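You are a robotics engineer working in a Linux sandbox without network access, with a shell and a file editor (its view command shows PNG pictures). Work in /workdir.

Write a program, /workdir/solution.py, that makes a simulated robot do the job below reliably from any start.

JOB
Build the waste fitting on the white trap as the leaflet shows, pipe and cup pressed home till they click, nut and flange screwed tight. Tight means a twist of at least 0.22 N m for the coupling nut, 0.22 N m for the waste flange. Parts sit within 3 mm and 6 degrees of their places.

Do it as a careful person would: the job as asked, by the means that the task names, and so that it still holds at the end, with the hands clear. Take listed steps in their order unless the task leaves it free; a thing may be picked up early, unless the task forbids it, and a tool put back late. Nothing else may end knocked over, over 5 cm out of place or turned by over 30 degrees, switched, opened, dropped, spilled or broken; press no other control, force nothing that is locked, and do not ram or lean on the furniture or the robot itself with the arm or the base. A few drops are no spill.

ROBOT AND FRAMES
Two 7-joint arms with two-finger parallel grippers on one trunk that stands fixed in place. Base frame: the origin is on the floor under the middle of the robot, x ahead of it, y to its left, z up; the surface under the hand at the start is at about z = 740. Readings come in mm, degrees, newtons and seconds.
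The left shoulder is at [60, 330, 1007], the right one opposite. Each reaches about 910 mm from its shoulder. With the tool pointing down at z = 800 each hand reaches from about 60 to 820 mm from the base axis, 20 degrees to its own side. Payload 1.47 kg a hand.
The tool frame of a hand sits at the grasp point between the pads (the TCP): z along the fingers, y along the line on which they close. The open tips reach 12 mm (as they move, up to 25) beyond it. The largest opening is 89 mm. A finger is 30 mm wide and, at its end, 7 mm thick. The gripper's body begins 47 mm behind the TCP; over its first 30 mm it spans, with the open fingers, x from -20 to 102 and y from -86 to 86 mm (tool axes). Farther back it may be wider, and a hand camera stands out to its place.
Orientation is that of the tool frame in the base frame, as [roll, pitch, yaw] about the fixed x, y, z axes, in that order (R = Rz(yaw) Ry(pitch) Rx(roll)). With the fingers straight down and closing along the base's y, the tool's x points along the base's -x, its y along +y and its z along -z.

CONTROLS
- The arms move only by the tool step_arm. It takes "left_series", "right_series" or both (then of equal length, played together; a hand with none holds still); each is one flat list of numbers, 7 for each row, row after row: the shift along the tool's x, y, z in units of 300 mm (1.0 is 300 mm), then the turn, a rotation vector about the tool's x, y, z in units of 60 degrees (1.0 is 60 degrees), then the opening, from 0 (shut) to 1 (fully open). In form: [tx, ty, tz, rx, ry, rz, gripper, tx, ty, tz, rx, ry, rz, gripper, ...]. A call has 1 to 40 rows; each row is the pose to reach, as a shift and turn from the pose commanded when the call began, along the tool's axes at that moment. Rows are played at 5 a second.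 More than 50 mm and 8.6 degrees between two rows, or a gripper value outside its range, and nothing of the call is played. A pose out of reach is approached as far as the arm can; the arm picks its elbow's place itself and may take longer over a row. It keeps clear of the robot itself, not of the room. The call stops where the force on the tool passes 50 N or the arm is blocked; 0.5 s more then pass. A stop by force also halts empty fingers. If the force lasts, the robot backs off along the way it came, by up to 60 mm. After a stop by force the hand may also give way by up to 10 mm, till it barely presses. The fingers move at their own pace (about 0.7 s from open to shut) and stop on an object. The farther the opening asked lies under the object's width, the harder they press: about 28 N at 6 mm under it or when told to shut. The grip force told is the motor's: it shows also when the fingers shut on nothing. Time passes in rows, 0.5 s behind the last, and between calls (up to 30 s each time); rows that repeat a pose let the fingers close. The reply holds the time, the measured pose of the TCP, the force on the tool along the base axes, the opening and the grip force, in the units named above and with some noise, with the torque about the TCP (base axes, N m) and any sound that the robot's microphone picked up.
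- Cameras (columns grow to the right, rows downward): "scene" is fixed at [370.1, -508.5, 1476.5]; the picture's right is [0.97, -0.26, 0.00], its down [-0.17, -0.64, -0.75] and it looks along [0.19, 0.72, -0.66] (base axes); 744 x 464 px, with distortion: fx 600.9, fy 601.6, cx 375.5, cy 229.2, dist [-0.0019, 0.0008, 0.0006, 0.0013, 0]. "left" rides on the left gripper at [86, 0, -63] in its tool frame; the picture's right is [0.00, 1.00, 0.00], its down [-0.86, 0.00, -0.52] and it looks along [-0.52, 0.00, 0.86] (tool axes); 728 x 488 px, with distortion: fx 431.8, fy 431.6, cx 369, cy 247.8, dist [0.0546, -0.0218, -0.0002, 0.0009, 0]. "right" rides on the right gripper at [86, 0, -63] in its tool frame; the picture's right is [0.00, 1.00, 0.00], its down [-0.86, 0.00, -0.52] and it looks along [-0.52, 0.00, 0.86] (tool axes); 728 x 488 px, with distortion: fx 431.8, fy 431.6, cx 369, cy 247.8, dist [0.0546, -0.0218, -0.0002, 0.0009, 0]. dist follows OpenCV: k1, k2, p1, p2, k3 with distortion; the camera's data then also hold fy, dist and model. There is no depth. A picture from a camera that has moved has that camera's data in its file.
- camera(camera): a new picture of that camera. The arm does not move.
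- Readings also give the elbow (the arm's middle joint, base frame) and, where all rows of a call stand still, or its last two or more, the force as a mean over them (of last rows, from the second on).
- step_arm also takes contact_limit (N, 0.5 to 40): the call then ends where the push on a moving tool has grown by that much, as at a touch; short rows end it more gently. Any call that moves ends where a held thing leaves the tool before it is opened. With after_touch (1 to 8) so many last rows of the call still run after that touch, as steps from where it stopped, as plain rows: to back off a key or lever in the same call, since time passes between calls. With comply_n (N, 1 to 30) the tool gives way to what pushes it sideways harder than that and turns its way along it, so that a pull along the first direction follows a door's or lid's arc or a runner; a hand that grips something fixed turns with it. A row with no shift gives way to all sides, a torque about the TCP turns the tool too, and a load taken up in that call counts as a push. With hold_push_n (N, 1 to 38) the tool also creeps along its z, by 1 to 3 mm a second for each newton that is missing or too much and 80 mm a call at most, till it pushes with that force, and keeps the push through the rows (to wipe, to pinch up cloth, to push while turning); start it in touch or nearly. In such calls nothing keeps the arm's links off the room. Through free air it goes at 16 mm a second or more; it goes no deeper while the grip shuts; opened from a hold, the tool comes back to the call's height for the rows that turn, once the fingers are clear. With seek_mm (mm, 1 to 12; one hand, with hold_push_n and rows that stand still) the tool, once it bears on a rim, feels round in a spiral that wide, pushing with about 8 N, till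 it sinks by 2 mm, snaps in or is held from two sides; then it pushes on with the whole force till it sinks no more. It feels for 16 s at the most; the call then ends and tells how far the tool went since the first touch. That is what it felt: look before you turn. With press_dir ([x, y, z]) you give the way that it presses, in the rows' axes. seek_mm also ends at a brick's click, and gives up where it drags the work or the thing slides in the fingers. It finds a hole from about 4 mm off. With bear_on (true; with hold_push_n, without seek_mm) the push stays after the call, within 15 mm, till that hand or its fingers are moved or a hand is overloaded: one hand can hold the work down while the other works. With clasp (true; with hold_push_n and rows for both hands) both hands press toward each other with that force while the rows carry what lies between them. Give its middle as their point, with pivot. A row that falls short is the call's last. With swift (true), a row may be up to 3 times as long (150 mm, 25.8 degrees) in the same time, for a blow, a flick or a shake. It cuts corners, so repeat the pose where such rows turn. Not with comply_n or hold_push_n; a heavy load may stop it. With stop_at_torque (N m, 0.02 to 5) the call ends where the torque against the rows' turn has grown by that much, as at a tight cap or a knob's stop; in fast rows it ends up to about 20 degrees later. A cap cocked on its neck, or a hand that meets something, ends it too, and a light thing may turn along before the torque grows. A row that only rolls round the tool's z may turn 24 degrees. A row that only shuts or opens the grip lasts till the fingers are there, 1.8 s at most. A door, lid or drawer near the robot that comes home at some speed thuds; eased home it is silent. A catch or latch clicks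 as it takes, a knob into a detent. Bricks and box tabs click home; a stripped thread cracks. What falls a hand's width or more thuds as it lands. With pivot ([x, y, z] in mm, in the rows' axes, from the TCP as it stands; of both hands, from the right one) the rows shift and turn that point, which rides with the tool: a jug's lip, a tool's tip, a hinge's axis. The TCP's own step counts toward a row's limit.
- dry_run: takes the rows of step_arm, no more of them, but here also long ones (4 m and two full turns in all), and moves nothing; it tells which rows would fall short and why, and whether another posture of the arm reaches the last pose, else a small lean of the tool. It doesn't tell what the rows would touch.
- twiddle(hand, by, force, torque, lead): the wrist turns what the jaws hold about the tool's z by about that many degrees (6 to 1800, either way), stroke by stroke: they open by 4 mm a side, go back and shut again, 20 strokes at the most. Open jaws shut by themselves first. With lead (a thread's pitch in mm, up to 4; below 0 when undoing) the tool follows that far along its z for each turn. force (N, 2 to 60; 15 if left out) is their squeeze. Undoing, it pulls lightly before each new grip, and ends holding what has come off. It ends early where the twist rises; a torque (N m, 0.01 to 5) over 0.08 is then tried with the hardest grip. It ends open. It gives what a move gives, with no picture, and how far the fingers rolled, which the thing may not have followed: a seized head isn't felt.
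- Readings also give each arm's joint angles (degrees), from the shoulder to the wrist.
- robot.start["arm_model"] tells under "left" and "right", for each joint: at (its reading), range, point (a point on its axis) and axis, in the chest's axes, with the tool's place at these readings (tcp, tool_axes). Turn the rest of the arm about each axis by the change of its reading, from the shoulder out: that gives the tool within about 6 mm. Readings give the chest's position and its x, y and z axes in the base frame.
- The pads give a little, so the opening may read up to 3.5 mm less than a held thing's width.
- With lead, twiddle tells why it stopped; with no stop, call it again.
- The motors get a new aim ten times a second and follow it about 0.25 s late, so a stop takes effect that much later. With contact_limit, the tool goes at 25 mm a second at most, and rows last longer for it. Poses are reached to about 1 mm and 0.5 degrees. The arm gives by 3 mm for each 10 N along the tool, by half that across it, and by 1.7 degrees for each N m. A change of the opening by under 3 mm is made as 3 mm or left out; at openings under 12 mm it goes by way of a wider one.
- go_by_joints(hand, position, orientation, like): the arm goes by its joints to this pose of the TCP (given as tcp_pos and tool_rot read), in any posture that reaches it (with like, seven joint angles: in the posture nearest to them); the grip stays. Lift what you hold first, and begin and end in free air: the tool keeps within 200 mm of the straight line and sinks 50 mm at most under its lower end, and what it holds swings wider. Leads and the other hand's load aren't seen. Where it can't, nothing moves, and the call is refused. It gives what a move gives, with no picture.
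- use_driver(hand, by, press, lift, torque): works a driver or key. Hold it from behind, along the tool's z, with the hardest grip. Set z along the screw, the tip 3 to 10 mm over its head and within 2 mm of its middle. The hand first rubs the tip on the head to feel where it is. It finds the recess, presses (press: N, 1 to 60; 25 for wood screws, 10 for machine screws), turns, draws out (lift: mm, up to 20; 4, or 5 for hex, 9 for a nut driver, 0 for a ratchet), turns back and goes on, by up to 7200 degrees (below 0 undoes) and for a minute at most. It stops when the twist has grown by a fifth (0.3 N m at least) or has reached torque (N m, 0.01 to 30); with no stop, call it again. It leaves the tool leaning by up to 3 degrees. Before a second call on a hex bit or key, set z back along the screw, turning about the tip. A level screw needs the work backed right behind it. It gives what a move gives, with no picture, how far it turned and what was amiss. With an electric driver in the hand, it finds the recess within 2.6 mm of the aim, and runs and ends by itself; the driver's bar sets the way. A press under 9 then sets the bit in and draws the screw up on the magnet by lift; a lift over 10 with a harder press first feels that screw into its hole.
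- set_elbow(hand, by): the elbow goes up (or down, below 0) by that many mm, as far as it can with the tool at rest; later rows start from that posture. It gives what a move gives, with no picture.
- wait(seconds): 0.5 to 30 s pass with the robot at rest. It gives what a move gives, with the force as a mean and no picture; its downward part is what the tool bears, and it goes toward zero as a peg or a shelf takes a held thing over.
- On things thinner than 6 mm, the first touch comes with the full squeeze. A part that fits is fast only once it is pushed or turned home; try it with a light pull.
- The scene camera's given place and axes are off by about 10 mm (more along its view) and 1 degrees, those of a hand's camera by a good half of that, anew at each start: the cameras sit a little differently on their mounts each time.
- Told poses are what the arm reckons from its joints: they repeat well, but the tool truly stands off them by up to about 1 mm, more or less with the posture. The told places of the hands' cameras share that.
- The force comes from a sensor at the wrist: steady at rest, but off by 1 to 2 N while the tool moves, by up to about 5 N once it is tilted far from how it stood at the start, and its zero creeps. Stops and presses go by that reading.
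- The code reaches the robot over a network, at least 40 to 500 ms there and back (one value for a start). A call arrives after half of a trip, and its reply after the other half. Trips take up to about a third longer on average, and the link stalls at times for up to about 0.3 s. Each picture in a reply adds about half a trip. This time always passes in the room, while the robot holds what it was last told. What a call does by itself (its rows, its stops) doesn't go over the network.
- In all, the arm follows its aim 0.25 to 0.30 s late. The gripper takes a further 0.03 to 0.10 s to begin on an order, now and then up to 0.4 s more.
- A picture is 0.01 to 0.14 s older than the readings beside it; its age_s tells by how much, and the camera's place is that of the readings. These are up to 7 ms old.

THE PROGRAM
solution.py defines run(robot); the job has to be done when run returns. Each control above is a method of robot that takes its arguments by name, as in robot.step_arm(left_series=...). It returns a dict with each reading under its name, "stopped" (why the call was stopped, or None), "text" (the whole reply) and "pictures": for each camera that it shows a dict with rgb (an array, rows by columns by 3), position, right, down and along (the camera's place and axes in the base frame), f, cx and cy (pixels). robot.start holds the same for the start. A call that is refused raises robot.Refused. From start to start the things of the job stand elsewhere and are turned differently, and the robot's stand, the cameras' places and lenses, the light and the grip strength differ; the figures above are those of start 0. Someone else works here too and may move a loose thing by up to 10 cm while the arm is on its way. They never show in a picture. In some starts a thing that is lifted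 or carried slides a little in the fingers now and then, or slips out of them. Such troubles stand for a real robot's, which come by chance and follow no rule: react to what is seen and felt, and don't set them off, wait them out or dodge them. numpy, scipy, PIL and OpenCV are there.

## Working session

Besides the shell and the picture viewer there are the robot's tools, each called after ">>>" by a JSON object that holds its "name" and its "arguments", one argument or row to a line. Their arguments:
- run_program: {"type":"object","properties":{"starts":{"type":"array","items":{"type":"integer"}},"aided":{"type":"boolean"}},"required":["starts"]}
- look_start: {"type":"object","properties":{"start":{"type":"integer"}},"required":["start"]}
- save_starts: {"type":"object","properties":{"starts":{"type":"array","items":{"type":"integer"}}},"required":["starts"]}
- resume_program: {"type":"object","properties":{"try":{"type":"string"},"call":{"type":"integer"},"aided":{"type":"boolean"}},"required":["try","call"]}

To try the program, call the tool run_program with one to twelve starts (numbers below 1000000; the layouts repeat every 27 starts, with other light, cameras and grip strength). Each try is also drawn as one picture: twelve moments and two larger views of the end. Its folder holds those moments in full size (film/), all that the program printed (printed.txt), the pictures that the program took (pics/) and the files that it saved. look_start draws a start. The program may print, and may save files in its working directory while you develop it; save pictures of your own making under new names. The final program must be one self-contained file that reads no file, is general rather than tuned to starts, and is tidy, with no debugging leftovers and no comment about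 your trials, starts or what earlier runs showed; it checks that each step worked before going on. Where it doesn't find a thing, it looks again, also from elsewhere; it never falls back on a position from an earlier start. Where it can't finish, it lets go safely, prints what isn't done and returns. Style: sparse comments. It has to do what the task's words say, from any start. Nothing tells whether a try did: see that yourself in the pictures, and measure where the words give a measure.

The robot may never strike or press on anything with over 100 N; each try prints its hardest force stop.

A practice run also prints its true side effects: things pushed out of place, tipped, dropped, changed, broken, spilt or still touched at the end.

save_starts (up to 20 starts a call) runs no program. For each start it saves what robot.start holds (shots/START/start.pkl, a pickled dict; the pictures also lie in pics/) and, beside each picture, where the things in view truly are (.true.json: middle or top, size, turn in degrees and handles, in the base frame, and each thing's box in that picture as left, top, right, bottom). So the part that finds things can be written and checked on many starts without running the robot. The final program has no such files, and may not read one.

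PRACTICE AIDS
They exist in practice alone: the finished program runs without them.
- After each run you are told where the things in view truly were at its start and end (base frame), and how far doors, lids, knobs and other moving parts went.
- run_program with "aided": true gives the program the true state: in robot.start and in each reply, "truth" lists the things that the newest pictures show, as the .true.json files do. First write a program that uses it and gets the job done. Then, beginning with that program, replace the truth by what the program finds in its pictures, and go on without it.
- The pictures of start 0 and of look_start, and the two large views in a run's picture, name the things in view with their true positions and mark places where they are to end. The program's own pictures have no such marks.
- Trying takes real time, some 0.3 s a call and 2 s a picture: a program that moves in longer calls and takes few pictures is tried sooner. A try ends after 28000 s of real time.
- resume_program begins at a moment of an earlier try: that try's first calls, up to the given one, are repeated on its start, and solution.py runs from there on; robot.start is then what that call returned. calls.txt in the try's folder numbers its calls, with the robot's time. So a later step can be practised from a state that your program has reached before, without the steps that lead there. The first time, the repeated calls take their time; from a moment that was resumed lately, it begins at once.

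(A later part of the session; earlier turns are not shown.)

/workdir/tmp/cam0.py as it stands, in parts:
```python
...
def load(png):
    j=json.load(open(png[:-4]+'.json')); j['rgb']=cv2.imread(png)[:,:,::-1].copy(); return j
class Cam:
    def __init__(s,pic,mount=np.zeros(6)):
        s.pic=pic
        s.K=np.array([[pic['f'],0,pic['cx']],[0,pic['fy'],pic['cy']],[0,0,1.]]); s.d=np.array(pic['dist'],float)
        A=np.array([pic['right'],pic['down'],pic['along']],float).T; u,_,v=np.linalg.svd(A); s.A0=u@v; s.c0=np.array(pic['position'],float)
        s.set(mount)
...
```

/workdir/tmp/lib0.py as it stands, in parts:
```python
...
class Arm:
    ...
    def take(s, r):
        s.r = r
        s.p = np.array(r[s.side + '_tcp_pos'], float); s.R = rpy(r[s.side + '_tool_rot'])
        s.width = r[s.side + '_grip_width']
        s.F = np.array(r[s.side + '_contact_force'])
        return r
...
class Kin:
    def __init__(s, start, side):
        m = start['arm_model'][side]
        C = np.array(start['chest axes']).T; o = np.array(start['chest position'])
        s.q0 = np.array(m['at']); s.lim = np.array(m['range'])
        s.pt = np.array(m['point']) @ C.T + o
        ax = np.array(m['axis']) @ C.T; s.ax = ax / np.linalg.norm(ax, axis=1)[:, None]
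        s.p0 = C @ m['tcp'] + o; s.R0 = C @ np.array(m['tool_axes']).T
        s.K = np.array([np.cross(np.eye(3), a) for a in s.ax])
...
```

View /workdir/tmp/m1.png

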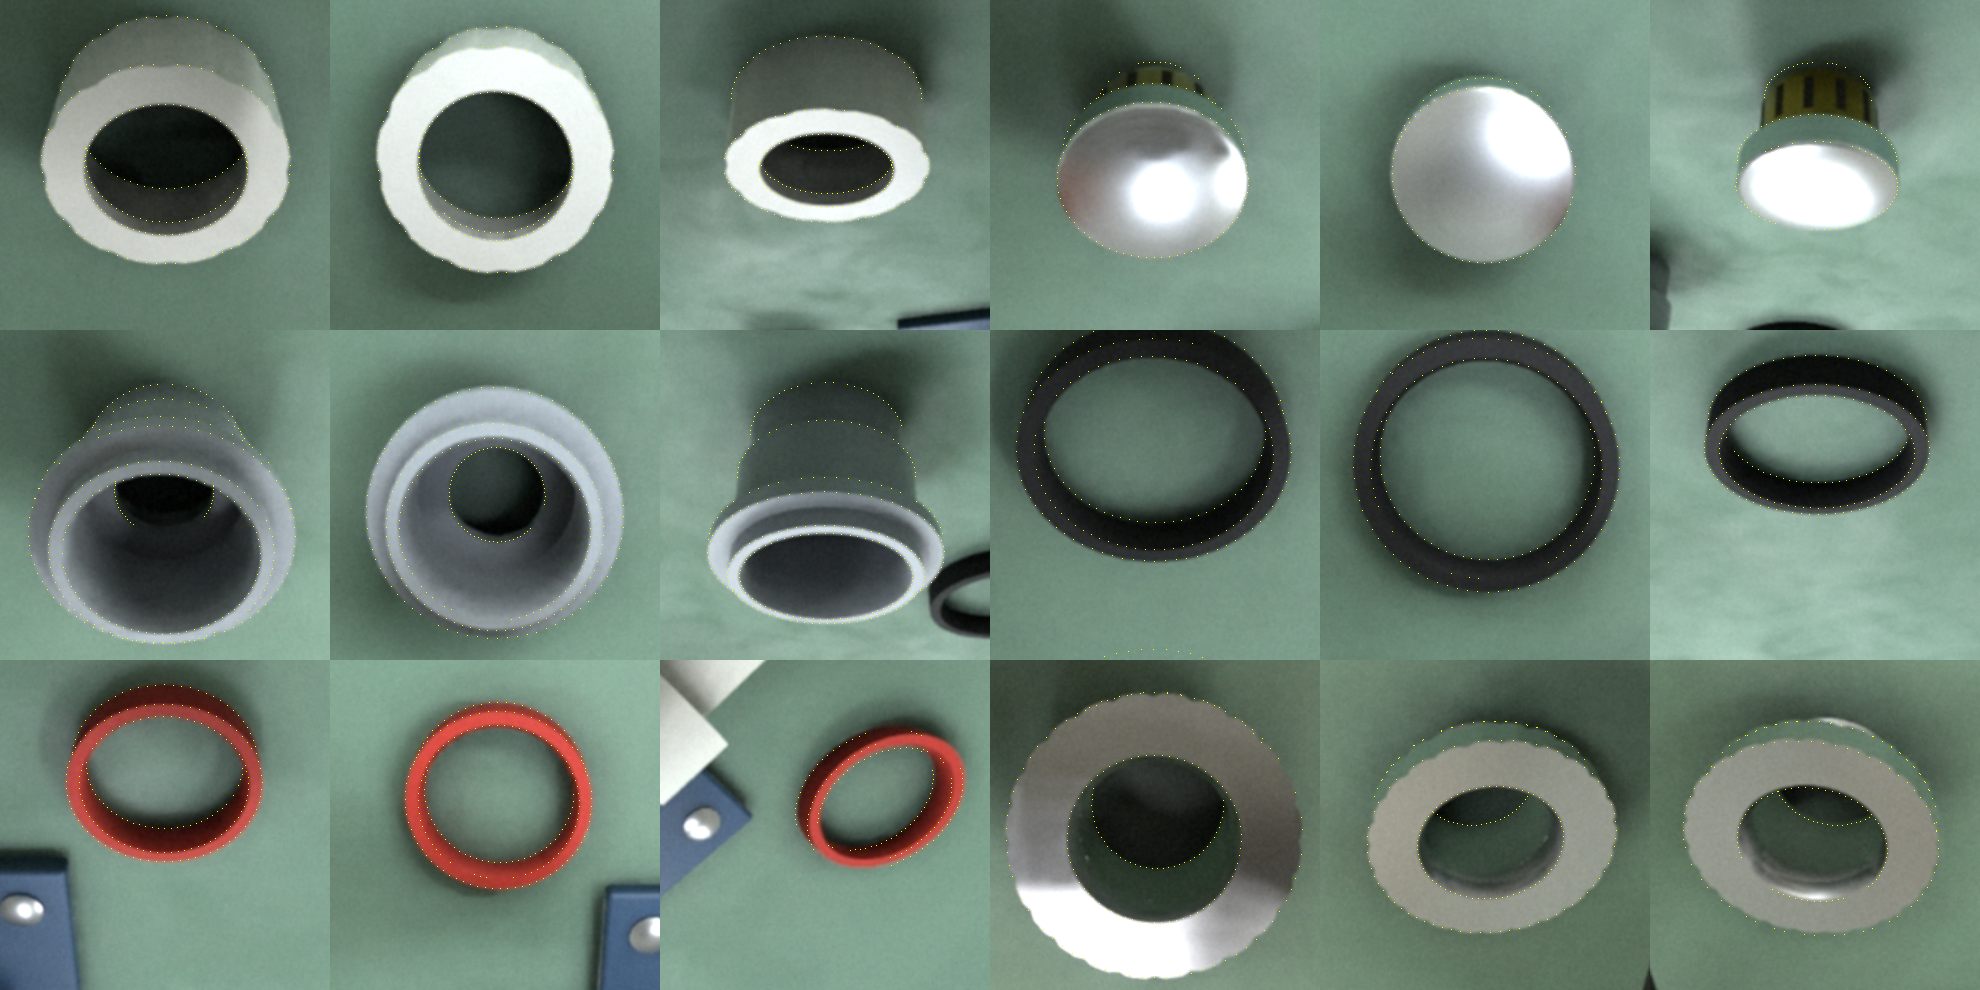

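```bash
mkdir -p /workdir/src; cd /workdir; cat > src/a_geom.py <<'E'
"""Builds the waste fitting on the trap: pipe, seal, nut, cup, gasket, flange, plug."""
import cv2
import numpy as np
from scipy.optimize import least_squares
from scipy.spatial.transform import Rotation

UP = np.array([0.0, 0.0, 1.0])
FINGERS_DOWN = np.diag([1.0, -1.0, -1.0])
FULL_OPENING = 88.8


class Trouble(Exception):
    """A step did not work."""


# ---------------------------------------------------------------- geometry

def unit(v):
    return v / (np.linalg.norm(v, axis=-1, keepdims=True) + 1e-12)


def turn(vector):
    return Rotation.from_rotvec(vector, degrees=True).as_matrix()


def turn_of(matrix):
    return Rotation.from_matrix(matrix).as_rotvec(degrees=True)


def angle_between(a, b):
    return float(np.degrees(np.arccos(np.clip(a @ b, -1, 1))))


def swing(a, b):
    """The shortest rotation that takes direction a to direction b."""
    axis = np.cross(a, b)
    if np.linalg.norm(axis) < 1e-9:
        axis = np.cross(a, [1.0, 0.3, 0.2])
    return turn(unit(axis) * angle_between(a, b))


def wrap(degrees):
    return (degrees + 180.0) % 360.0 - 180.0


def heading(degrees):
    return np.array([np.cos(np.radians(degrees)), np.sin(np.radians(degrees)), 0.0])


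def bearing(v):
    return float(np.degrees(np.arctan2(v[1], v[0])))


def attitude(yaw, lean=0.0, roll=0.0):
    """Tool axes: the camera lies toward yaw, and lean swings the fingers that way."""
    return Rotation.from_euler("ZYX", [yaw, -lean, roll], degrees=True).as_matrix() @ FINGERS_DOWN


def attitude_of(axes):
    return Rotation.from_matrix(axes @ FINGERS_DOWN).as_euler("ZYX", degrees=True) * [1, -1, 1]


def tip_reach(opening):
    """How far the finger tips stand beyond the TCP at this opening."""
    return np.sqrt(55.0 ** 2 - (opening / 2 - 8.9) ** 2) - 30.0


def circle(radius, height, count, centre=(0.0, 0.0)):
    a = np.arange(count) * 2 * np.pi / count
    points = np.c_[centre[0] + radius * np.cos(a), centre[1] + radius * np.sin(a), np.full(count, height)]
    return points, np.c_[-np.sin(a), np.cos(a), np.zeros(count)]


class Shape:
    """A turned part. outline: (radius, height) polygon; rims: (radius, height, +1 if lighter outside
    or -1 if darker, else 0); walls: (radius, from, to) whose sides show as straight edges."""

    def __init__(self, outline, rims, walls=()):
        self.outline = np.array(outline, float)
        self.radius, self.height = self.outline.max(0)
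        self.walls = walls
        rings = [circle(r, h, int(2.4 * r)) for r, h, _ in rims]
        self.points = np.vstack([p for p, _ in rings])
        self.tangents = np.vstack([t for _, t in rings])
        self.signs = np.concatenate([np.full(len(p), rim[2]) for (p, _), rim in zip(rings, rims)])
        grid = np.zeros((int(4 * self.height) + 18, int(4 * self.radius) + 10), np.uint8)
        cv2.fillPoly(grid, [np.round((self.outline + [0, 2]) * 4).astype(np.int32)], 1)
        self.filled = cv2.erode(grid, np.ones((3, 3), np.uint8), borderType=cv2.BORDER_REPLICATE) > 0

    def edges(self, eye):
        points, tangents, signs = [self.points], [self.tangents], [self.signs]
        for radius, low, high in self.walls:
            spread = np.arccos(min(1.0, radius / (np.hypot(eye[0], eye[1]) + 1e-9)))
            heights = np.arange(low + 1.0, high - 0.9, 2.0)
            for a in np.arctan2(eye[1], eye[0]) + np.array([spread, -spread]) if spread > 0.4 else ():
                points.append(np.array([radius * np.cos(a), radius * np.sin(a), 0]) + heights[:, None] * UP)
                tangents.append(np.tile(UP, (len(heights), 1)))
                signs.append(np.zeros(len(heights)))
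        return np.vstack(points), np.vstack(tangents), np.concatenate(signs)

    def hides(self, points, eye):
        """Which of the points (own frame) the solid hides from the eye."""
        rays = unit(eye - points)
        ball = np.hypot(self.radius, self.height / 2)
        nearest = ((UP * self.height / 2 - points) * rays).sum(1)
        steps = np.maximum(nearest - ball, 0.9)[:, None] + np.arange(0, 2 * ball, 0.9)
        x, y, z = (points[:, k, None] + rays[:, k, None] * steps for k in range(3))
        rows = np.clip(4 * z + 8.5, 0, self.filled.shape[0] - 1).astype(int)
        columns = np.minimum(4 * np.sqrt(x * x + y * y) + 0.5, self.filled.shape[1] - 1).astype(int)
        return self.filled[rows, columns].any(1)


class TrapShape(Shape):
    """The trap on its plate; its outlet points along its own x."""
    MOUTH = 92.5

    def __init__(self):
        super().__init__([(0, 5), (36, 5), (36, 54), (31, 54), (30, 65), (19.6, 72), (19.6, self.MOUTH),
                          (17.4, self.MOUTH), (16, 60), (0, 60)], [(17.4, self.MOUTH, 1), (19.6, self.MOUTH, -1)])
        parts = [(self.points, self.tangents, self.signs)]
        along = np.linspace(-0.92, 0.92, 24)[:, None]
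        for a in (1, -1):
            parts.append(([55 * a, 0, 5] + along * [0, 70, 0], np.tile([0, 1, 0], (24, 1)), np.zeros(24)))
            parts.append(([0, 70 * a, 5] + along * [55, 0, 0], np.tile([1, 0, 0], (24, 1)), np.zeros(24)))
            parts += [(*circle(4.9, 7.3, 12, (44 * a, 59 * b)), np.full(12, -1)) for b in (1, -1)]
        self.points, self.tangents, self.signs = (np.concatenate(column) for column in zip(*parts))


def ring(inner, outer, height):
    corners = [(inner, 0), (outer, 0), (outer, height), (inner, height)]
    return Shape(corners, [(r, h, 0) for r, h in corners])


TRAP = TrapShape()
SHAPES = {
    "pipe": Shape([(12.8, 0), (15, 0), (15, 72), (12.8, 72)],
                  [(15, 0, 0), (15, 72, 0), (15.1, 63, 0), (15.1, 65.7, 0), (12.8, 0, 0), (12.8, 72, 0)],
                  [(15, 0, 72)]),
    "seal": ring(17.0, 19.8, 8.1),
    "nut": Shape([(20.3, 0), (25, 0), (25, 22.1), (16.6, 22.1), (16.6, 18), (20.3, 18)],
                 [(25, 22.1, 0), (16.6, 22.1, 0), (25, 0, 0), (20.3, 0, 0), (16.6, 18, 0)], [(25, 0, 22)]),
    "cup": Shape([(15.6, 0), (20.4, 0), (20.4, 15.5), (23, 15.5), (23, 36.5), (28, 36.5), (28, 40.1), (23, 40.1),
                  (23, 45.1), (20.2, 45.1), (20.2, 20), (12, 20), (12, 17), (15.6, 17)],
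                 [(20.2, 45.1, 0), (23, 45.1, 0), (28, 40.1, 0), (28, 36.5, 0), (20.4, 0, 0), (15.6, 0, 0)],
                 [(20.4, 0, 15), (23, 16, 36)]),
    "gasket": ring(24.2, 28.0, 9.0),
    "flange": Shape([(16, 0), (19.5, 0), (19.5, 20), (29.6, 20), (29.6, 28.1), (17.4, 28.1), (16, 26)],
                    [(29.6, 28.1, 0), (17.4, 28.1, 0), (29.6, 20, 0), (16, 0, 0), (19.5, 0, 0)], [(19.5, 0, 20)]),
    "plug": Shape([(0, 0), (15, 0), (15, 20), (20, 20), (20, 27.8), (12, 30), (0, 31)],
                  [(19.9, 27.8, 0), (20, 20, 0), (15, 0, 0)], [(15, 0, 20)]),
}


class Thing:
    """A shape at a pose: the middle of its foot, and its axes."""

    def __init__(self, shape, foot, axes=np.eye(3)):
        self.shape, self.foot, self.axes = shape, np.array(foot, float), axes

    @property
    def axis(self):
        return self.axes[:, 2]

    @property
    def middle(self):
        return self.at(self.shape.height / 2)

    def at(self, height):
        return self.foot + height * self.axis

    def own(self, points):
        return (points - self.foot) @ self.axes

    def world(self, points):
        return points @ self.axes.T + self.foot

    def moved(self, shift, rotation=np.eye(3)):
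        """Turned about its middle and shifted."""
        return Thing(self.shape, self.middle + shift + rotation @ (self.foot - self.middle), rotation @ self.axes)

    def into(self, place, axes):
        return Thing(self.shape, (self.foot - place) @ axes, axes.T @ self.axes)

    def out_of(self, place, axes):
        return Thing(self.shape, place + axes @ self.foot, axes @ self.axes)

E
cat > src/b_view.py <<'E'

# ---------------------------------------------------------------- pictures

class View:
    """One picture with its camera; mount is the camera's offset from its told place (mm, degrees)."""

    def __init__(self, picture, mount=np.zeros(6), hand=None):
        self.image = cv2.GaussianBlur(np.asarray(picture["rgb"], np.float32), (0, 0), 0.7)
        self.size = np.array(self.image.shape[1::-1])
        self.focal = np.array([picture["f"], picture.get("fy", picture["f"])], float)
        self.centre = np.array([picture["cx"], picture["cy"]], float)
        self.dist = np.array(picture.get("dist", np.zeros(5)), float)
        u, _, v = np.linalg.svd(np.array([picture["right"], picture["down"], picture["along"]], float).T)
        self.told = np.array(picture["position"], float), u @ v
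        self.hand = hand
        self.remount(mount)
        dx, dy = (cv2.Sobel(self.image, cv2.CV_32F, *order) / 8 for order in ((1, 0), (0, 1)))
        self.tensor = np.dstack([(dx * dx).sum(2), 2 * (dx * dy).sum(2), (dy * dy).sum(2)])
        self.noise = float(np.sqrt(np.median(self.tensor[..., 0]))) + 0.3

    def remount(self, mount):
        place, axes = self.told
        self.eye, self.axes = place + axes @ mount[:3], axes @ turn(mount[3:])
        return self

    def pixels(self, points):
        q = (points - self.eye) @ self.axes
        depth = np.maximum(q[..., 2], 1.0)
        x, y = np.clip(q[..., 0] / depth, -1.4, 1.4), np.clip(q[..., 1] / depth, -1.4, 1.4)
        k1, k2, p1, p2, k3 = self.dist
        r = x * x + y * y
        gain = 1 + r * (k1 + r * (k2 + r * k3))
        bent = np.stack([x * gain + 2 * p1 * x * y + p2 * (r + 2 * x * x),
                         y * gain + 2 * p2 * x * y + p1 * (r + 2 * y * y)], -1)
        return bent * self.focal + self.centre

    def on_level(self, pixels, z):
        """Where the rays through these pixels meet the level z."""
        flat = (np.asarray(pixels, float).reshape(-1, 1, 2) - self.centre) / self.focal
        rays = np.c_[cv2.undistortPoints(flat, np.eye(3), self.dist)[:, 0], np.ones(len(flat))] @ self.axes.T
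        return self.eye + rays * ((z - self.eye[2]) / np.minimum(rays[:, 2], -0.05))[:, None]

    def shows(self, points, others=()):
        """Which points are inside the picture and behind neither the fingers nor the other things."""
        pixels = self.pixels(points)
        shown = ((pixels > 4) & (pixels < self.size - 5)).all(1)
        for other in others:
            shown &= ~other.shape.hides(other.own(points), other.own(self.eye))
        if self.hand is not None:
            place, axes, opening = self.hand
            start, end = (points - place) @ axes, (self.eye - place) @ axes
            for side in (1, -1):
                box = np.array([[-16.5, side * (opening / 2 + 0.3), -60],
                                [16.5, side * (opening / 2 + 15), tip_reach(opening) + 1.5]])
                cuts = (box[:, None] - start) / (end - start + 1e-9)
                shown &= np.maximum(cuts.min(0).max(1), 0) > cuts.max(0).min(1)
        return shown

    def colours(self, pixels):
        pixels = np.asarray(pixels, np.float32)
        rows = pixels.reshape(len(pixels), -1, 2)
        found = cv2.remap(self.image, rows, None, cv2.INTER_LINEAR, borderMode=cv2.BORDER_REPLICATE)
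        return found.reshape(pixels.shape[:-1] + (3,))

    def outline(self, thing, others=()):
        """The thing's edge points that show, in its own frame, with their tangents and signs."""
        eye = thing.own(self.eye)
        points, tangents, signs = thing.shape.edges(eye)
        shown = ~thing.shape.hides(points, eye) & self.shows(thing.world(points), others)
        return points[shown], tangents[shown], signs[shown]

    def normals(self, thing, points, tangents):
        pixels = self.pixels(thing.world(points))
        along = unit(self.pixels(thing.world(points + 0.1 * tangents)) - pixels)
        return pixels, along[:, ::-1] * [-1, 1]

    def nearest_edges(self, pixels, normals, signs, reach):
        """For each pixel: how far along its normal the likeliest edge lies, and how clear that is (0 to 1)."""
        steps = np.arange(-reach - 1, reach + 1.01, 0.5)
        line = pixels[:, None] + normals[:, None] * steps[:, None]
        aside = (normals[:, ::-1] * [1.3, -1.3])[:, None]
        profile = (self.colours(line) + self.colours(line + aside) + self.colours(line - aside)) / 3
        change = profile[:, 2:] - profile[:, :-2]
        slope = np.linalg.norm(change, axis=2) * (change.sum(2) * signs[:, None] >= 0)
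        before, here, after = slope[:, :-2], slope[:, 1:-1], slope[:, 2:]
        merit = np.sqrt(here) * ((here >= before) & (here > after)) * np.exp(-(steps[2:-2] / reach) ** 2)
        best = np.arange(len(pixels)), merit.argmax(1)
        bend = np.minimum(before[best] - 2 * here[best] + after[best], -1e-6)
        offset = steps[2:-2][best[1]] + np.clip(0.25 * (before[best] - after[best]) / bend, -0.5, 0.5)
        return offset, np.clip(here[best] / self.noise / 3 - 0.5, 0, 1) * (merit[best] > 0)

    def slide(self, thing, shifts, others=()):
        """Tries the thing at these shifts; gives it where its outline fits best, and the fit (0 to 1)."""
        points, tangents, _ = self.outline(thing, others)
        if len(points) < 25:
            return thing, 0.0
        every = max(1, len(points) // 110)
        points, tangents = points[::every], tangents[::every]
        nx, ny = self.normals(thing, points, tangents)[1].T
        at = np.clip(self.pixels(thing.world(points) + shifts[:, None]) + 0.5, 0, self.size - 1).astype(int)
        tensor = self.tensor[at[..., 1], at[..., 0]]
        across = tensor[..., 0] * nx * nx + tensor[..., 1] * nx * ny + tensor[..., 2] * ny * ny
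        total = tensor[..., 0] + tensor[..., 2]
        fits = ((2 * across - total) / (total + (4 * self.noise) ** 2)).mean(1)
        return thing.moved(shifts[fits.argmax()]), float(fits.max())

    def fit(self, thing, slack, basis=np.eye(3), others=(), reaches=(4, 3, 2, 2)):
        """Draws the thing onto the picture's edges. slack: how far it may shift (mm) and turn (degrees)
        along and about the basis. Gives it with the share of its outline that was found."""
        slack, total = np.asarray(slack, float), np.zeros(6)
        support = 0.0
        for reach in reaches:
            points, tangents, signs = self.outline(thing, others)
            if len(points) < 25:
                return thing, 0.0
            pixels, normals = self.normals(thing, points, tangents)
            offset, clear = self.nearest_edges(pixels, normals, signs, reach)
            world = thing.world(points)
            pull = np.stack([((self.pixels(world + 0.1 * e) - pixels) * normals).sum(1) * 10 for e in np.eye(3)], 1)
            rates = np.c_[pull @ basis, np.radians(np.cross(world - thing.middle, pull)) @ basis] * slack
            step = np.zeros(6)
            for _ in range(5):
                weight = 0.3 * clear / (1 + ((offset - rates @ step) / (0.3 * reach)) ** 2)
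                step = np.linalg.solve(rates.T * weight @ rates + np.eye(6), rates.T @ (weight * offset) - total)
            total += step
            thing = thing.moved(basis @ (step * slack)[:3], turn(basis @ (step * slack)[3:]))
            support = float(np.mean(clear * np.exp(-((offset - rates @ step) / 1.2) ** 2)))
        return thing, support


def lattice(step, *spans, basis=np.eye(3)):
    """Shifts on a grid, up to the spans either way along the basis."""
    lines = [np.arange(-(span // step), span // step + 1) * step for span in spans]
    return np.stack(np.meshgrid(*lines), -1).reshape(-1, len(spans)) @ basis[:, :len(spans)].T


def calibrate(views, trap):
    """Finds a hand camera's mount and the trap's pose from several views of the trap."""
    matches = []
    for view in views:
        seen = view.slide(trap, lattice(1.5, 18, 18))[0]
        seen, support = view.fit(seen, [10, 10, 10, 1, 1, 3], reaches=(6, 5, 4, 3, 2, 2))
        if support > 0.35:
            points, tangents, signs = view.outline(seen)
            pixels, normals = view.normals(seen, points, tangents)
            offset, clear = view.nearest_edges(pixels, normals, signs, 2)
            good = clear > 0.4
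            matches.append((view, points[good], (pixels + normals * offset[:, None])[good], normals[good]))
    if len(matches) < 3:
        raise Trouble("the trap does not show clearly")

    def placed(x):
        return trap.moved(x[6:9], turn(UP * x[9]))

    def misfit(x):
        errors = [((view.remount(x[:6]).pixels(placed(x).world(points)) - pixels) * normals).sum(1)
                  for view, points, pixels, normals in matches]
        return np.concatenate(errors + [x * [0.05, 0.05, 0.05, 0.5, 0.5, 0.5, 0, 0, 0.7, 0]])

    x = least_squares(misfit, np.zeros(10)).x
    solved = least_squares(misfit, x, loss="cauchy", f_scale=0.6)
    if np.median(np.abs(solved.fun)) > 0.9:
        raise Trouble("the views of the trap disagree")
    for view in views:
        view.remount(solved.x[:6])
    return solved.x[:6], placed(solved.x)

E
cat > tmp/t1.py <<'E'
import sys,glob,time; sys.path.insert(0,'tmp')
exec(open('src/a_geom.py').read()+open('src/b_view.py').read())
from cam0 import load
np.set_printoptions(precision=2,suppress=True,linewidth=170)
def V(n,m=np.zeros(6)): return View(load(glob.glob('runs/007_start8/pics/%03d_*.png'%n)[0]),m)
for ns in [(30,39,49),(30,39,49,54),(35,44,49,51),(28,32,37,42,46,56),(150,152,154)]:
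    t=time.time(); m,tr=calibrate([V(n) for n in ns],Thing(TRAP,[595,47,740],turn(UP*2))); print(m,tr.foot,bearing(tr.axes[:,0]),time.time()-t)
    if ns[0]==35: ml=m
for name,xy,ns in [('nut',(572,280),(61,66,71)),('plug',(478,103),(89,94,100)),('cup',(368,38),(106,110,115)),('gasket',(401,-64),(121,126,131)),('seal',(680,-43),(137,141)),('flange',(795,-257),(159,165,171))]:
    for n in ns:
        v=V(n,m if n>150 else ml); t=time.time(); th,s=v.slide(Thing(SHAPES[name],[xy[0]+5,xy[1]-4,740]),lattice(1,10,10)); t1=time.time()
        a,s1=v.fit(th,[5,5,.01,.01,.01,.01]); b,s2=v.fit(th,[5,5,5,5,5,.01]); print(name,th.foot,round(s,2),a.foot,round(s1,2),b.foot,b.axis,round(s2,2),round(v.noise,2),round(t1-t,3),round(time.time()-t1,3))
E
python3 tmp/t1.py
```

```text
[ 3.29  3.57  5.21 -0.08 -0.16  0.33] [600.06  50.16 740.04] -0.0003118160980383497 0.22503280639648438
[ 3.43  3.69  5.2  -0.05 -0.19  0.33] [600.09  50.16 740.06] -0.017138878647398555 0.2527477741241455
[ 3.11  3.56  5.33 -0.04 -0.09  0.13] [599.96  50.27 739.69] 0.20259768768771963 0.26397228240966797
[ 2.74  4.13  4.68  0.04  0.08 -0.13] [599.88  50.11 740.32] 0.4788209028113331 0.41940903663635254
[-10.29   4.81  -4.63  -0.03   4.7   -8.03] [599.06  50.76 752.27] 9.377901720274044 0.2349870204925537
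nut [572. 280. 740.] 0.82 [571.97 280.22 740.  ] 0.74 [571.93 280.21 739.85] [-0.  0.  1.] 0.76 0.91 0.007 0.009
nut [572. 280. 740.] 0.86 [572.07 280.18 740.  ] 0.72 [571.95 280.35 739.84] [ 0.01 -0.01  1.  ] 0.72 0.92 0.006 0.01
nut [572. 280. 740.] 0.79 [572.29 280.24 740.  ] 0.72 [571.96 279.38 739.26] [ 0. -0.  1.] 0.79 0.96 0.006 0.009
plug [478. 104. 740.] 0.66 [478.35 103.84 740.  ] 0.67 [476.82 104.16 738.39] [ 0.02 -0.01  1.  ] 0.83 0.93 0.003 0.007
plug [479. 104. 740.] 0.73 [478.51 103.44 740.  ] 0.62 [478.45 104.28 737.93] [ 0.02 -0.    1.  ] 0.77 0.94 0.003 0.007
plug [479. 104. 740.] 0.71 [478.95 103.89 740.  ] 0.53 [479.2  104.55 739.8 ] [-0.   -0.03  1.  ] 0.56 1.02 0.003 0.007
cup [368.  38. 740.] 0.64 [368.19  38.42 740.  ] 0.76 [368.34  38.44 740.09] [-0. -0.  1.] 0.76 0.95 0.004 0.012
cup [368.  38. 740.] 0.84 [368.18  38.09 740.  ] 0.82 [368.17  38.26 739.8 ] [ 0. -0.  1.] 0.82 0.93 0.007 0.011
cup [368.  39. 740.] 0.8 [367.98  38.59 740.  ] 0.85 [367.79  38.14 739.69] [0. 0. 1.] 0.87 0.97 0.007 0.01
gasket [401. -63. 740.] 0.73 [400.99 -63.29 740.  ] 0.75 [400.51 -63.23 739.3 ] [ 0.01 -0.    1.  ] 0.8 0.92 0.006 0.008
gasket [401. -64. 740.] 0.68 [401.23 -63.46 740.  ] 0.73 [401.23 -63.36 739.63] [ 0.   -0.01  1.  ] 0.74 0.95 0.006 0.008
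gasket [401. -63. 740.] 0.9 [401.18 -63.3  740.  ] 0.87 [400.87 -64.11 739.36] [0. 0. 1.] 0.9 0.96 0.005 0.008
seal [680. -42. 740.] 0.87 [679.88 -42.42 740.  ] 0.89 [679.64 -42.4  739.75] [ 0.01 -0.    1.  ] 0.91 0.94 0.004 0.007
seal [680. -42. 740.] 0.88 [679.79 -42.29 740.  ] 0.83 [679.81 -42.19 739.82] [-0.   -0.01  1.  ] 0.83 1.0 0.004 0.007
flange [ 797. -254.  740.] 0.15 [ 796.91 -254.3   740.  ] 0.19 [ 796.63 -254.5   739.26] [-0.    0.02  1.  ] 0.19 0.97 0.005 0.009
flange [ 800. -256.  740.] 0.37 [ 800.01 -256.16  740.  ] 0.27 [ 799.37 -256.02  742.24] [-0.01  0.03  1.  ] 0.33 0.96 0.005 0.009
flange [ 799. -258.  740.] 0.19 [ 799.4  -258.22  740.  ] 0.17 [ 797.16 -258.63  742.23] [ 0.03 -0.02  1.  ] 0.2 0.96 0.005 0.009
```

```bash
cd /workdir; cat > tmp/t2.py <<'E'
import sys,glob,time; sys.path.insert(0,'tmp')
exec(open('src/a_geom.py').read()+open('src/b_view.py').read())
from cam0 import load
np.set_printoptions(precision=2,suppress=True,linewidth=170)
def V(n,m=np.zeros(6)): return View(load(glob.glob('runs/007_start8/pics/%03d_*.png'%n)[0]),m)
for n in (28,30,32,35,37,39,42,44,46,49,51,54,56,150,152,154):
    v=V(n); s,f=v.slide(Thing(TRAP,[595,47,740],turn(UP*2)),lattice(1.5,18,18)); t,su=v.fit(s,[10, 10, 10, 1, 1, 3], reaches=(6, 5, 4, 3, 2, 2))
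    print(n,s.foot,round(f,2),t.foot,turn_of(t.axes),round(su,2))
E
python3 tmp/t2.py
```

```text
28 [598.   45.5 740. ] 0.48 [595.88  44.67 742.43] [0.12 0.14 0.46] 0.84
30 [598.   45.5 740. ] 0.55 [596.2   44.57 742.71] [0.05 0.09 0.37] 0.86
32 [602.5  45.5 740. ] 0.39 [602.75  44.32 742.19] [0.1  0.06 0.33] 0.72
35 [602.5  45.5 740. ] 0.55 [602.72  44.28 742.48] [0.06 0.06 0.27] 0.77
37 [605.5  51.5 740. ] 0.48 [606.96  50.65 742.16] [ 0.14 -0.33  0.18] 0.76
39 [605.5  50.  740. ] 0.59 [605.98  50.89 741.36] [0.26 0.15 0.09] 0.77
42 [602.5  54.5 740. ] 0.5 [602.62  55.57 741.57] [-0.15 -0.01  1.04] 0.73
44 [602.5  56.  740. ] 0.61 [601.65  55.64 740.59] [-0.18  0.24  0.64] 0.74
46 [595.  53. 740.] 0.44 [595.08  54.39 742.13] [0.08 0.09 0.27] 0.82
49 [595.   54.5 740. ] 0.56 [595.16  54.99 742.53] [0.14 0.14 0.43] 0.82
51 [604.   51.5 740. ] 0.42 [604.56  51.2  744.82] [-0.08  0.04  0.33] 0.71
54 [604.  47. 740.] 0.48 [602.81  47.11 745.63] [-0.01  0.26  0.27] 0.78
56 [601.  56. 740.] 0.45 [599.87  54.89 745.39] [ 0.06 -0.08  0.31] 0.8
150 [602.5  53.  740. ] 0.4 [602.2   48.11 745.87] [0.01 0.14 0.07] 0.76
152 [596.5  53.  740. ] 0.45 [598.55  52.79 744.65] [-0.35  0.31  0.17] 0.71
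154 [599.5  47.  740. ] 0.46 [596.33  49.15 745.8 ] [0.16 0.1  0.01] 0.89
```

```bash
cd /workdir; python3 - <<'E'
s=open('src/b_view.py').read()
a=s.index("    def misfit(x):"); 
s=s[:a]+'''    def misfit(x):
        return np.concatenate([((view.remount(x[:6]).pixels(placed(x).world(points)) - pixels) * normals).sum(1)
                               for view, points, pixels, normals in matches])

    x = np.zeros(10)
    prior = np.diag(np.array([6, 6, 6, 0.5, 0.5, 0.5, 50, 50, 1, 20]) ** -2.0)
    for spread in (50, 10, 3, 1, 0.7, 0.7):
        errors = misfit(x)
        rates = np.stack([(misfit(x + 0.01 * e) - errors) * 100 for e in np.eye(10)], 1)
        weighted = rates.T * (0.1 / (1 + (errors / spread) ** 2))
        x -= np.linalg.solve(weighted @ rates + prior, weighted @ errors + prior @ x)
    if np.median(np.abs(misfit(x))) > 0.9:
        raise Trouble("the views of the trap disagree")
    return x[:6], placed(x)

'''
open('src/b_view.py','w').write(s)
s=open('src/a_geom.py').read().replace("from scipy.optimize import least_squares\n","")
open('src/a_geom.py','w').write(s)
E
python3 tmp/t1.py | grep -E '^\[|flange'
cat > src/d_hand.py <<'E'

# ---------------------------------------------------------------- arms

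class Chain:
    """An arm's kinematics."""

    def __init__(self, start, side):
        model = start["arm_model"][side]
        chest, origin = np.array(start["chest axes"], float).T, np.array(start["chest position"], float)
        self.zero, self.limits = np.array(model["at"], float), np.array(model["range"], float)
        self.points = np.array(model["point"]) @ chest.T + origin
        self.spindles = unit(np.array(model["axis"]) @ chest.T)
        self.crosses = [np.cross(np.eye(3), spindle) for spindle in self.spindles]
        self.place, self.axes = chest @ model["tcp"] + origin, chest @ np.array(model["tool_axes"]).T
        self.shoulder, self.sense = self.points[0], np.sign(self.spindles[0, 2])

    def forward(self, joints):
        rotation, shift, points, spindles = np.eye(3), np.zeros(3), [], []
        for cross, spindle, point, a in zip(self.crosses, self.spindles, self.points, np.radians(joints - self.zero)):
            points.append(rotation @ point + shift)
            spindles.append(rotation @ spindle)
            step = np.eye(3) + np.sin(a) * cross + (1 - np.cos(a)) * cross @ cross
            rotation, shift = rotation @ step, shift + rotation @ (point - step @ point)
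        return rotation @ self.place + shift, rotation @ self.axes, np.array(points), np.array(spindles)

    def azimuth(self, place):
        return bearing(place - self.shoulder)

    def solve(self, place, axes):
        """Joint angles with the elbow up that reach the pose well inside all limits, or None."""
        azimuth = self.azimuth(place - 200 * axes[:, 2])
        yaw, lean, _ = attitude_of(axes)
        joints = np.array([self.sense * azimuth, 25, 0, 95, 0, 60, self.sense * wrap(yaw - azimuth) * -self.sense])
        joints[6] = -self.sense * wrap(yaw - azimuth) * -1 if False else self.sense * wrap(azimuth - yaw) * -1
        ease = np.array([1, 1, 0.2, 1, 1, 1, 1])
        low, high = self.limits[:, 0] + [12, 10, 10, 33, 10, 10, 12], self.limits[:, 1] - 12
        for _ in range(30):
            reached, rotation, points, spindles = self.forward(joints)
            error = np.r_[(place - reached) / 300, np.radians(turn_of(axes @ rotation.T))]
            if np.linalg.norm(error) < 2e-3:
                return joints
            rates = np.r_[np.cross(spindles, reached - points).T / 300, spindles.T]
            step = ease * (rates.T @ np.linalg.solve(rates * ease @ rates.T + 1e-3 * np.eye(6), error))
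            joints = np.clip(joints + np.degrees(step) * min(1, 0.5 / np.abs(step).max()), low, high)
        return None


class Hand:
    """One arm with its gripper and camera."""

    def __init__(self, robot, side):
        self.robot, self.side = robot, side
        self.chain = Chain(robot.start, side)
        self.mount = np.zeros(6)
        self.asked = FULL_OPENING
        self.note(robot.start)

    def note(self, reply):
        self.reply = reply
        self.place = np.array(reply[self.side + "_tcp_pos"], float)
        self.axes = Rotation.from_euler("xyz", reply[self.side + "_tool_rot"], degrees=True).as_matrix()
        self.opening = float(reply[self.side + "_grip_width"])
        self.force = np.array(reply[self.side + "_contact_force"], float)
        self.joints = np.array(reply[self.side + "_joint angles"], float)
        return reply

    def look(self):
        picture = self.robot.camera(camera=self.side)["pictures"][self.side]
        return View(picture, self.mount, (self.place, self.axes, self.opening))

    def play(self, poses, **options):
        """Plays poses (place, axes) as one call's rows; tells whether the call was stopped."""
        grip = float(np.clip(self.asked / FULL_OPENING, 0, 1))
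        series = [float(value) for place, axes in poses
                  for value in (*((place - self.place) @ self.axes / 300), *(turn_of(self.axes.T @ axes) / 60), grip)]
        return bool(self.note(self.robot.step_arm(**{self.side + "_series": series}, **options))["stopped"])

    def path(self, waypoints, step=35.0):
        """Poses along straight lines; the tool turns the way that the wrist's range allows."""
        def state(place, axes):
            angles, azimuth = attitude_of(axes), self.chain.azimuth(place - 200 * axes[:, 2])
            return np.r_[place, azimuth + wrap(angles[0] - azimuth), angles[1:]]

        poses, last = [], state(self.place, self.axes)
        for waypoint in waypoints:
            goal = state(*waypoint)
            change = goal - last
            count = int(max(1, np.ceil(np.linalg.norm(change[:3]) / step), np.ceil(np.abs(change[3:]).sum() / 8)))
            between = (last + change * k / count for k in range(1, count + 1))
            poses += [(s[:3], attitude(*s[3:])) for s in between]
            last = goal
        return poses

    def glide(self, *waypoints, step=35.0, **options):
        poses = self.path(waypoints, step)
        while poses:
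            count = 40
            while count > 20 and max(np.linalg.norm(turn_of(self.axes.T @ a)) for _, a in poses[:count]) > 160:
                count -= 5
            if self.play(poses[:count], **options):
                return True
            poses = poses[count:]
        return False

    def shift(self, by, step=35.0, **options):
        return self.glide((self.place + by, self.axes), step=step, **options)

    def settle(self, place, axes, tolerance=0.4, point=np.zeros(3), tries=6):
        """Corrects till the point (tool frame) stands sideways within the tolerance of where it should."""
        for _ in range(tries):
            error = self.place + self.axes @ point - place - axes @ point
            if np.hypot(*error[:2]) < tolerance and abs(error[2]) < 1.2:
                return
            askew = np.linalg.norm(turn_of(axes @ self.axes.T)) > 0.7
            self.play([(place, axes) if askew else (self.place - 0.8 * error, self.axes)])

    def jaws(self, opening, rows=3):
        self.asked = opening
        self.play([(self.place, self.axes)] * rows)

    def repose(self, place, axes):
        """Goes by the joints into the posture with the elbow up."""
        joints = self.chain.solve(place, axes)
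        if joints is None:
            raise Trouble("a pose is out of reach")
        angles = Rotation.from_matrix(axes).as_euler("xyz", degrees=True)
        self.note(self.robot.go_by_joints(hand=self.side, position=place.tolist(), orientation=angles.tolist(),
                                          like=joints.tolist()))

E
python3 - <<'E'
s=open('/workdir/src/d_hand.py').read()
a=s.index("        yaw, lean, _ = attitude_of(axes)"); b=s.index("        ease =")
s=s[:a]+"        twist = wrap(attitude_of(axes)[0] - azimuth)\n        joints = np.array([self.sense * azimuth, 25, 0, 95, 0, 60, -self.sense * twist])\n"+s[b:]
open('/workdir/src/d_hand.py','w').write(s)
import pickle,time
exec(open('/workdir/src/a_geom.py').read()+s)
np.set_printoptions(precision=1,suppress=True,linewidth=170)
d=pickle.load(open('/workdir/shots/8/start.pkl','rb'))
for side in('left','right'):
    c=Chain(d,side); t=time.time()
    for yaw in(-170,-120,-60,0,60,120,170):
        print(side,yaw,c.solve(np.array([600,50,880.]),attitude(yaw)),c.solve(np.array([600,50,880.]),attitude(yaw,-45)),c.solve(np.array([600,50,770.]),attitude(yaw,45)))
    print(time.time()-t)
    for r in range(680,800,15): print(r,[c.solve(c.shoulder*[1,1,0]+[r,0,765],attitude(0,l)) is not None for l in(0,10,20,30)])
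E
```

```text
[ 2.71  3.55  5.06 -0.08  0.05  0.  ] [600.04  50.19 740.07] 0.38364823454457603 0.2030785083770752
[ 3.25  3.7   5.12 -0.05 -0.12  0.19] [600.06  50.16 740.09] 0.12428532229040673 0.24145102500915527
[ 3.01  3.57  5.13 -0.05 -0.05  0.05] [599.93  50.27 739.81] 0.29756987283729486 0.23773741722106934
[ 2.77  4.04  4.74  0.02  0.06 -0.06] [599.91  50.11 740.23] 0.41829796244582457 0.34747886657714844
[ 3.42 -1.9   5.46 -0.04 -0.09 -0.11] [599.57  50.02 740.19] 0.10465474235482627 0.18991851806640625
flange [ 794. -257.  740.] 0.74 [ 794.23 -256.59  740.  ] 0.78 [ 794.31 -256.56  740.19] [-0. -0.  1.] 0.78 0.97 0.006 0.01
flange [ 795. -257.  740.] 0.81 [ 794.75 -256.96  740.  ] 0.8 [ 794.72 -257.03  739.88] [0. 0. 1.] 0.81 0.96 0.006 0.009
flange [ 794. -257.  740.] 0.71 [ 794.17 -257.13  740.  ] 0.68 [ 794.56 -256.74  739.12] [0. 0. 1.] 0.78 0.96 0.006 0.01
left -170 [  27.4   31.2   -0.    88.7   -0.    60.1 -142.6] [ 41.2  19.9  -9.8 116.9 -74.   26.7 -73.1] None
left -120 [ 27.4  31.2   0.   88.7  -0.   60.1 -92.6] [ 45.9  39.1  -4.9  83.7 -42.8  73.9 -59.6] [   9.4   52.5    5.5   78.6   41.2   70.3 -128.6]
left -60 [ 27.4  31.2  -0.   88.6  -0.   60.1 -32.6] None [   4.8   36.1   22.5  112.    96.8   14.7 -133.2]
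left 0 [27.4 31.2 -0.  88.6 -0.  60.1 27.4] None [  57.9   39.4  -33.5  109.7 -108.1    5.5  144.3]
left 60 [27.4 31.2 -0.  88.7 -0.  60.1 87.4] [ 9.3 42.2  4.5 78.2 40.4 78.8 58. ] [ 45.9  49.8  -6.   83.8 -44.1  65.4 127.5]
left 120 [ 27.4  31.2  -0.   88.7  -0.   60.1 147.4] [ 14.7  19.3  10.6 118.   78.1  21.9  73.8] None
left 170 [  27.4   31.2   -0.    88.7   -0.    60.1 -162.6] [ 44.2  20.3 -22.  117.7 -93.    4.1 -72.2] None
0.04406476020812988
680 [True, True, True, True]
695 [True, True, True, True]
710 [True, True, True, True]
725 [False, True, True, True]
740 [False, True, True, True]
755 [False, True, True, True]
770 [False, False, True, True]
785 [False, False, True, True]
right -170 [  35.1   42.8    0.    69.7   -0.    67.5 -154.9] [ 49.5  27.3 -16.5 108.8 -71.4  12.3 -85.9] None
right -120 [ 35.1  42.8   0.   69.7  -0.   67.5 155.1] [ 20.7  27.3  16.7 108.8  71.4  12.   86. ] None
right -60 [35.1 42.8  0.  69.7 -0.  67.5 95.1] [18.  48.8  5.1 68.1 42.1 75.9 66.2] [ 51.4  67.4  -5.2  51.9 -37.9  80.4 121.8]
right 0 [35.1 42.8  0.  69.7 -0.  67.5 35.1] None [ 55.2  42.8 -20.7 101.8 -79.6  15.8 118.3]
right 60 [ 35.1  42.8   0.   69.7  -0.   67.5 -24.9] None [  -1.    52.4   47.   100.1   84.8   -8.1 -128. ]
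right 120 [ 35.1  42.8   0.   69.7  -0.   67.5 -84.9] [ 51.6  58.   -4.5  51.4 -38.3  88.3 -64.1] [  18.    58.9    6.1   67.9   42.8   68.1 -120.4]
right 170 [  35.1   42.8    0.    69.7   -0.    67.5 -134.9] [ 49.8  29.7  -9.1 102.5 -61.9  34.5 -78.1] None
0.0394747257232666
680 [True, True, True, True]
695 [True, True, True, True]
710 [True, True, True, True]
725 [False, True, True, True]
740 [False, True, True, True]
755 [False, True, True, True]
770 [False, False, True, True]
785 [False, False, True, True]
```

```bash
cd /workdir; cat > tmp/x_common.py <<'E'

import pickle
np.set_printoptions(precision=2, suppress=True, linewidth=170)
def say(h, tag):
    extra = [l for l in h.reply['text'].split('\n') if not l.startswith(('left_', 'right_', 'chest', 'clock'))]
    print(tag, h.reply['clock'], h.place, attitude_of(h.axes), 'w', h.opening, 'gf', h.reply[h.side + '_grip_force'], 'F', h.force, 'M', h.reply[h.side + '_moment'], h.joints, extra)
def truth(robot, name, cam='scene'):
    T = {t['name'].split()[1]: t for t in robot.camera(camera=cam)['truth'] if ' ' in t['name']}
    return T.get(name)
def calib(h, guess):
    az = h.chain.azimuth(guess.foot); views = []
    for yaw, lean, z in ((-110, 0, 160), (0, 25, 190), (110, 0, 160)):
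        R = attitude(az + yaw, lean)
        h.glide((guess.foot + UP * 60 - (z - 60) * R[:, 2], R)); views.append(h.look())
    h.mount, h.trap = calibrate(views, guess); print('calib', h.side, h.mount.tolist(), h.trap.foot.tolist(), bearing(h.trap.axes[:, 0]))
E
cat > tmp/x1.py <<'E'
def run(robot):
    L, R = Hand(robot, 'left'), Hand(robot, 'right')
    R.repose(np.array([480, -330, 1000.]), attitude(0)); say(R, 'repose')
    L.repose(np.array([480, 400, 1000.]), attitude(0)); say(L, 'repose')
    guess = Thing(TRAP, [600, 50, 740])
    calib(R, guess); R.glide((np.array([400, -420, 950.]), attitude(0)))
    calib(L, guess)
    L.glide((np.array([668, 300, 900.]), attitude(0)))
    t = truth(robot, 'pipe', 'left'); print(t)
    a = heading(t['yaw'] + 90); pipe = Thing(SHAPES['pipe'], np.array(t['centre']) - 36 * a, swing(UP, a))
    A = attitude(bearing(-a), 45); grasp = np.array([-5.8, 0, 15.4])
    L.asked = 60
    L.glide((pipe.at(52) - A @ grasp - 50 * A[:, 2], A)); say(L, 'hover')
    v = L.look(); pipe, s = v.slide(pipe, lattice(1, 8, 8)); pipe, s2 = v.fit(pipe, [5, 5, .3, .1, .1, 5]); print(pipe.middle, pipe.axis, s, s2)
    A = attitude(bearing(-pipe.axis), 45); L.asked = 46
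    goal = pipe.at(52) - A @ grasp
    L.glide((goal + 25 * UP, A)); L.glide((goal, A), step=5, contact_limit=8); say(L, 'down')
    L.settle(goal, A); say(L, 'settled')
    L.jaws(0); say(L, 'shut')
    held = pipe.into(L.place, L.axes)
    L.shift(120 * UP); say(L, 'lifted')
    v = L.look(); p, s = v.fit(held.out_of(L.place, L.axes), [3, 1, 3, 1, 5, 1], L.axes); h2 = p.into(L.place, L.axes); print(held.foot, held.axis, h2.foot, h2.axis, s)
    B = attitude(60, -45); B = swing(B @ h2.axis, UP) @ B
    mouth = L.trap.at(TRAP.MOUTH)
    L.glide((mouth + 60 * UP - B @ h2.foot, B)); say(L, 'over')
    L.glide((mouth + 12 * UP - B @ h2.foot, B)); say(L, 'over')
    v = L.look(); p, s = v.fit(h2.out_of(L.place, L.axes), [3, 1, 3, 1, 5, 1], L.axes); h2 = p.into(L.place, L.axes); print(h2.foot, h2.axis, s)
    B = swing(L.axes @ h2.axis, UP) @ L.axes
    L.settle(mouth + 4 * UP - B @ h2.foot, B, point=h2.foot); say(L, 'settled'); print(h2.out_of(L.place, L.axes).foot - mouth)
    robot.camera(camera='scene')
    for i in range(8):
        L.shift(-4 * UP, step=1, contact_limit=6); say(L, 'in'); print(h2.out_of(L.place, L.axes).foot - mouth)
        if L.reply['stopped']: break
    L.look(); print(truth(robot, 'pipe'))
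E
cat > tmp/build.sh <<'E'
#!/bin/bash
cd /workdir; cat src/[a-z]_*.py "$@" > solution.py; python3 -m py_compile solution.py
E
chmod +x tmp/build.sh; tmp/build.sh tmp/x_common.py tmp/x1.py
```

```text
(no output)
```

>>> {"name": "run_program", "arguments": {
  "starts": [8],
  "aided": true
}}

```text
start 8: the program ran to its end; ended at 74 s after 44 calls; force stops 0; side effects: wa pipe is still touched; picture: runs/008_start8/film.png
truly, at the start (base frame, mm): pipe seal middle [680.0, -43.0, 744.0], turned -177.0 degrees; waste gasket middle [401.0, -64.0, 744.0], turned 22.0 degrees; basin plug middle [478.0, 103.0, 755.0], turned 108.0 degrees; tail pipe middle [668.0, 343.0, 756.0], turned 76.0 degrees; coupling nut middle [572.0, 280.0, 751.0], turned 167.0 degrees; waste cup middle [368.0, 38.0, 762.0], turned -33.0 degrees; waste flange middle [795.0, -257.0, 754.0], turned -97.0 degrees; leaflet middle [887.0, 98.0, 873.0], turned -93.0 degrees
truly, at the end (base frame, mm): pipe seal middle [680.0, -43.0, 744.0], turned -177.0 degrees; waste gasket middle [401.0, -64.0, 744.0], turned 22.0 degrees; basin plug middle [478.0, 103.0, 755.0], turned 108.0 degrees; tail pipe middle [599.0, 50.0, 842.0], turned 83.0 degrees; coupling nut middle [572.0, 280.0, 751.0], turned 167.0 degrees; waste cup middle [368.0, 38.0, 762.0], turned -33.0 degrees; waste flange middle [795.0, -257.0, 754.0], turned -97.0 degrees; leaflet middle [887.0, 98.0, 873.0], turned -93.0 degrees
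] ["left joints allow a turn about the tool's z of: [280.0, -110.0]"]
over 57.5 [609.4  63.  912.2] [ 59.2 -42.7  -1.4] w 32.7 gf 28.1 F [ 0.   1.1 12.7] M [-0.19, -0.03, -0.05] [ 7.2 40.   6.3 76.2 37.2 80.5 60.3] ["left joints allow a turn about the tool's z of: [280.0, -120.0]"]
[30.46 -0.03 52.69] [-0.68  0.01 -0.73] 0.20818530632337712
settled 62.8 [606.   62.3 895.5] [ 60.2 -43.5   0.6] w 31.6 gf 27.9 F [ 4.2 -2.9 -1.7] M [-0.17, -0.33, 0.09] [ 7.2 41.7  6.4 76.1 37.2 80.7 60.2] ["left joints allow a turn about the tool's z of: [280.0, -120.0]"]
[-1.55  0.05  3.5 ]
in 64.5 [606.1  62.2 893.1] [ 60.3 -43.6   0.9] w 31.6 gf 27.6 F [ 2.9 -2.1  0.8] M [-0.12, -0.19, 0.06] [ 7.2 42.1  6.4 75.8 37.1 80.7 60.2] ["left joints allow a turn about the tool's z of: [280.0, -120.0]"]
[-1.72 -0.01  1.13]
in 65.9 [606.1  62.3 889.4] [ 60.3 -43.6   0.9] w 31.6 gf 27.6 F [ 3.1 -1.7  1.4] M [-0.13, -0.15, 0.04] [ 7.2 42.4  6.4 75.9 37.1 80.4 59.9] ["left joints allow a turn about the tool's z of: [280.0, -120.0]"]
[-1.72  0.09 -2.57]
in 67.4 [606.3  62.5 885.7] [ 60.3 -43.6   0.9] w 31.6 gf 27.5 F [ 3.3 -2.1  1.5] M [-0.07, -0.17, 0.05] [ 7.2 42.7  6.4 76.1 37.2 80.1 59.7] ["left joints allow a turn about the tool's z of: [280.0, -120.0]"]
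[-1.52  0.29 -6.27]
in 68.9 [606.3  62.7 881.2] [ 60.2 -43.6   0.6] w 31.6 gf 27.7 F [ 4.2 -2.7  2.1] M [-0.11, -0.23, 0.11] [ 7.2 42.8  6.4 76.6 37.3 79.4 59.2] ["left joints allow a turn about the tool's z of: [280.0, -120.0]"]
[ -1.3    0.36 -10.77]
in 70.4 [606.3  62.5 877.5] [ 60.2 -43.6   0.6] w 31.6 gf 27.0 F [ 4.4 -2.5  1.8] M [-0.2, -0.21, 0.13] [ 7.2 43.1  6.4 76.7 37.3 79.1 58.9] ["left joints allow a turn about the tool's z of: [280.0, -120.0]"]
[ -1.3    0.16 -14.47]
in 71.9 [606.4  62.8 875.1] [ 60.2 -43.7   0.6] w 31.6 gf 28.2 F [ 3.8 -2.3  4.4] M [-0.16, -0.19, 0.13] [ 7.2 43.3  6.5 76.8 37.4 78.9 58.7] ["left joints allow a turn about the tool's z of: [280.0, -120.0]"]
[ -1.26   0.37 -16.85]
in 73.6 [606.5  62.6 875.2] [ 60.4 -43.6   0.9] w 31.6 gf 27.9 F [ 1.6 -1.9  0.4] M [-0.1, -0.14, 0.08] [ 7.2 43.4  6.5 76.5 37.2 79.1 59. ] ["left joints allow a turn about the tool's z of: [280.0, -120.0]", "stopped in row 4 (left hand): the force on the tool changed by as much as was asked; the commanded pose now lies on the row's line, as far along as the tool got"]
[ -1.3    0.38 -16.77]
{'name': 'tail pipe', 'centre': [599.0, 50.0, 842.0], 'size': [31.0, 31.0, 72.0], 'yaw': 83.0, 'tilt': 178, 'foot_top_z': [806.0, 879.0]}
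```

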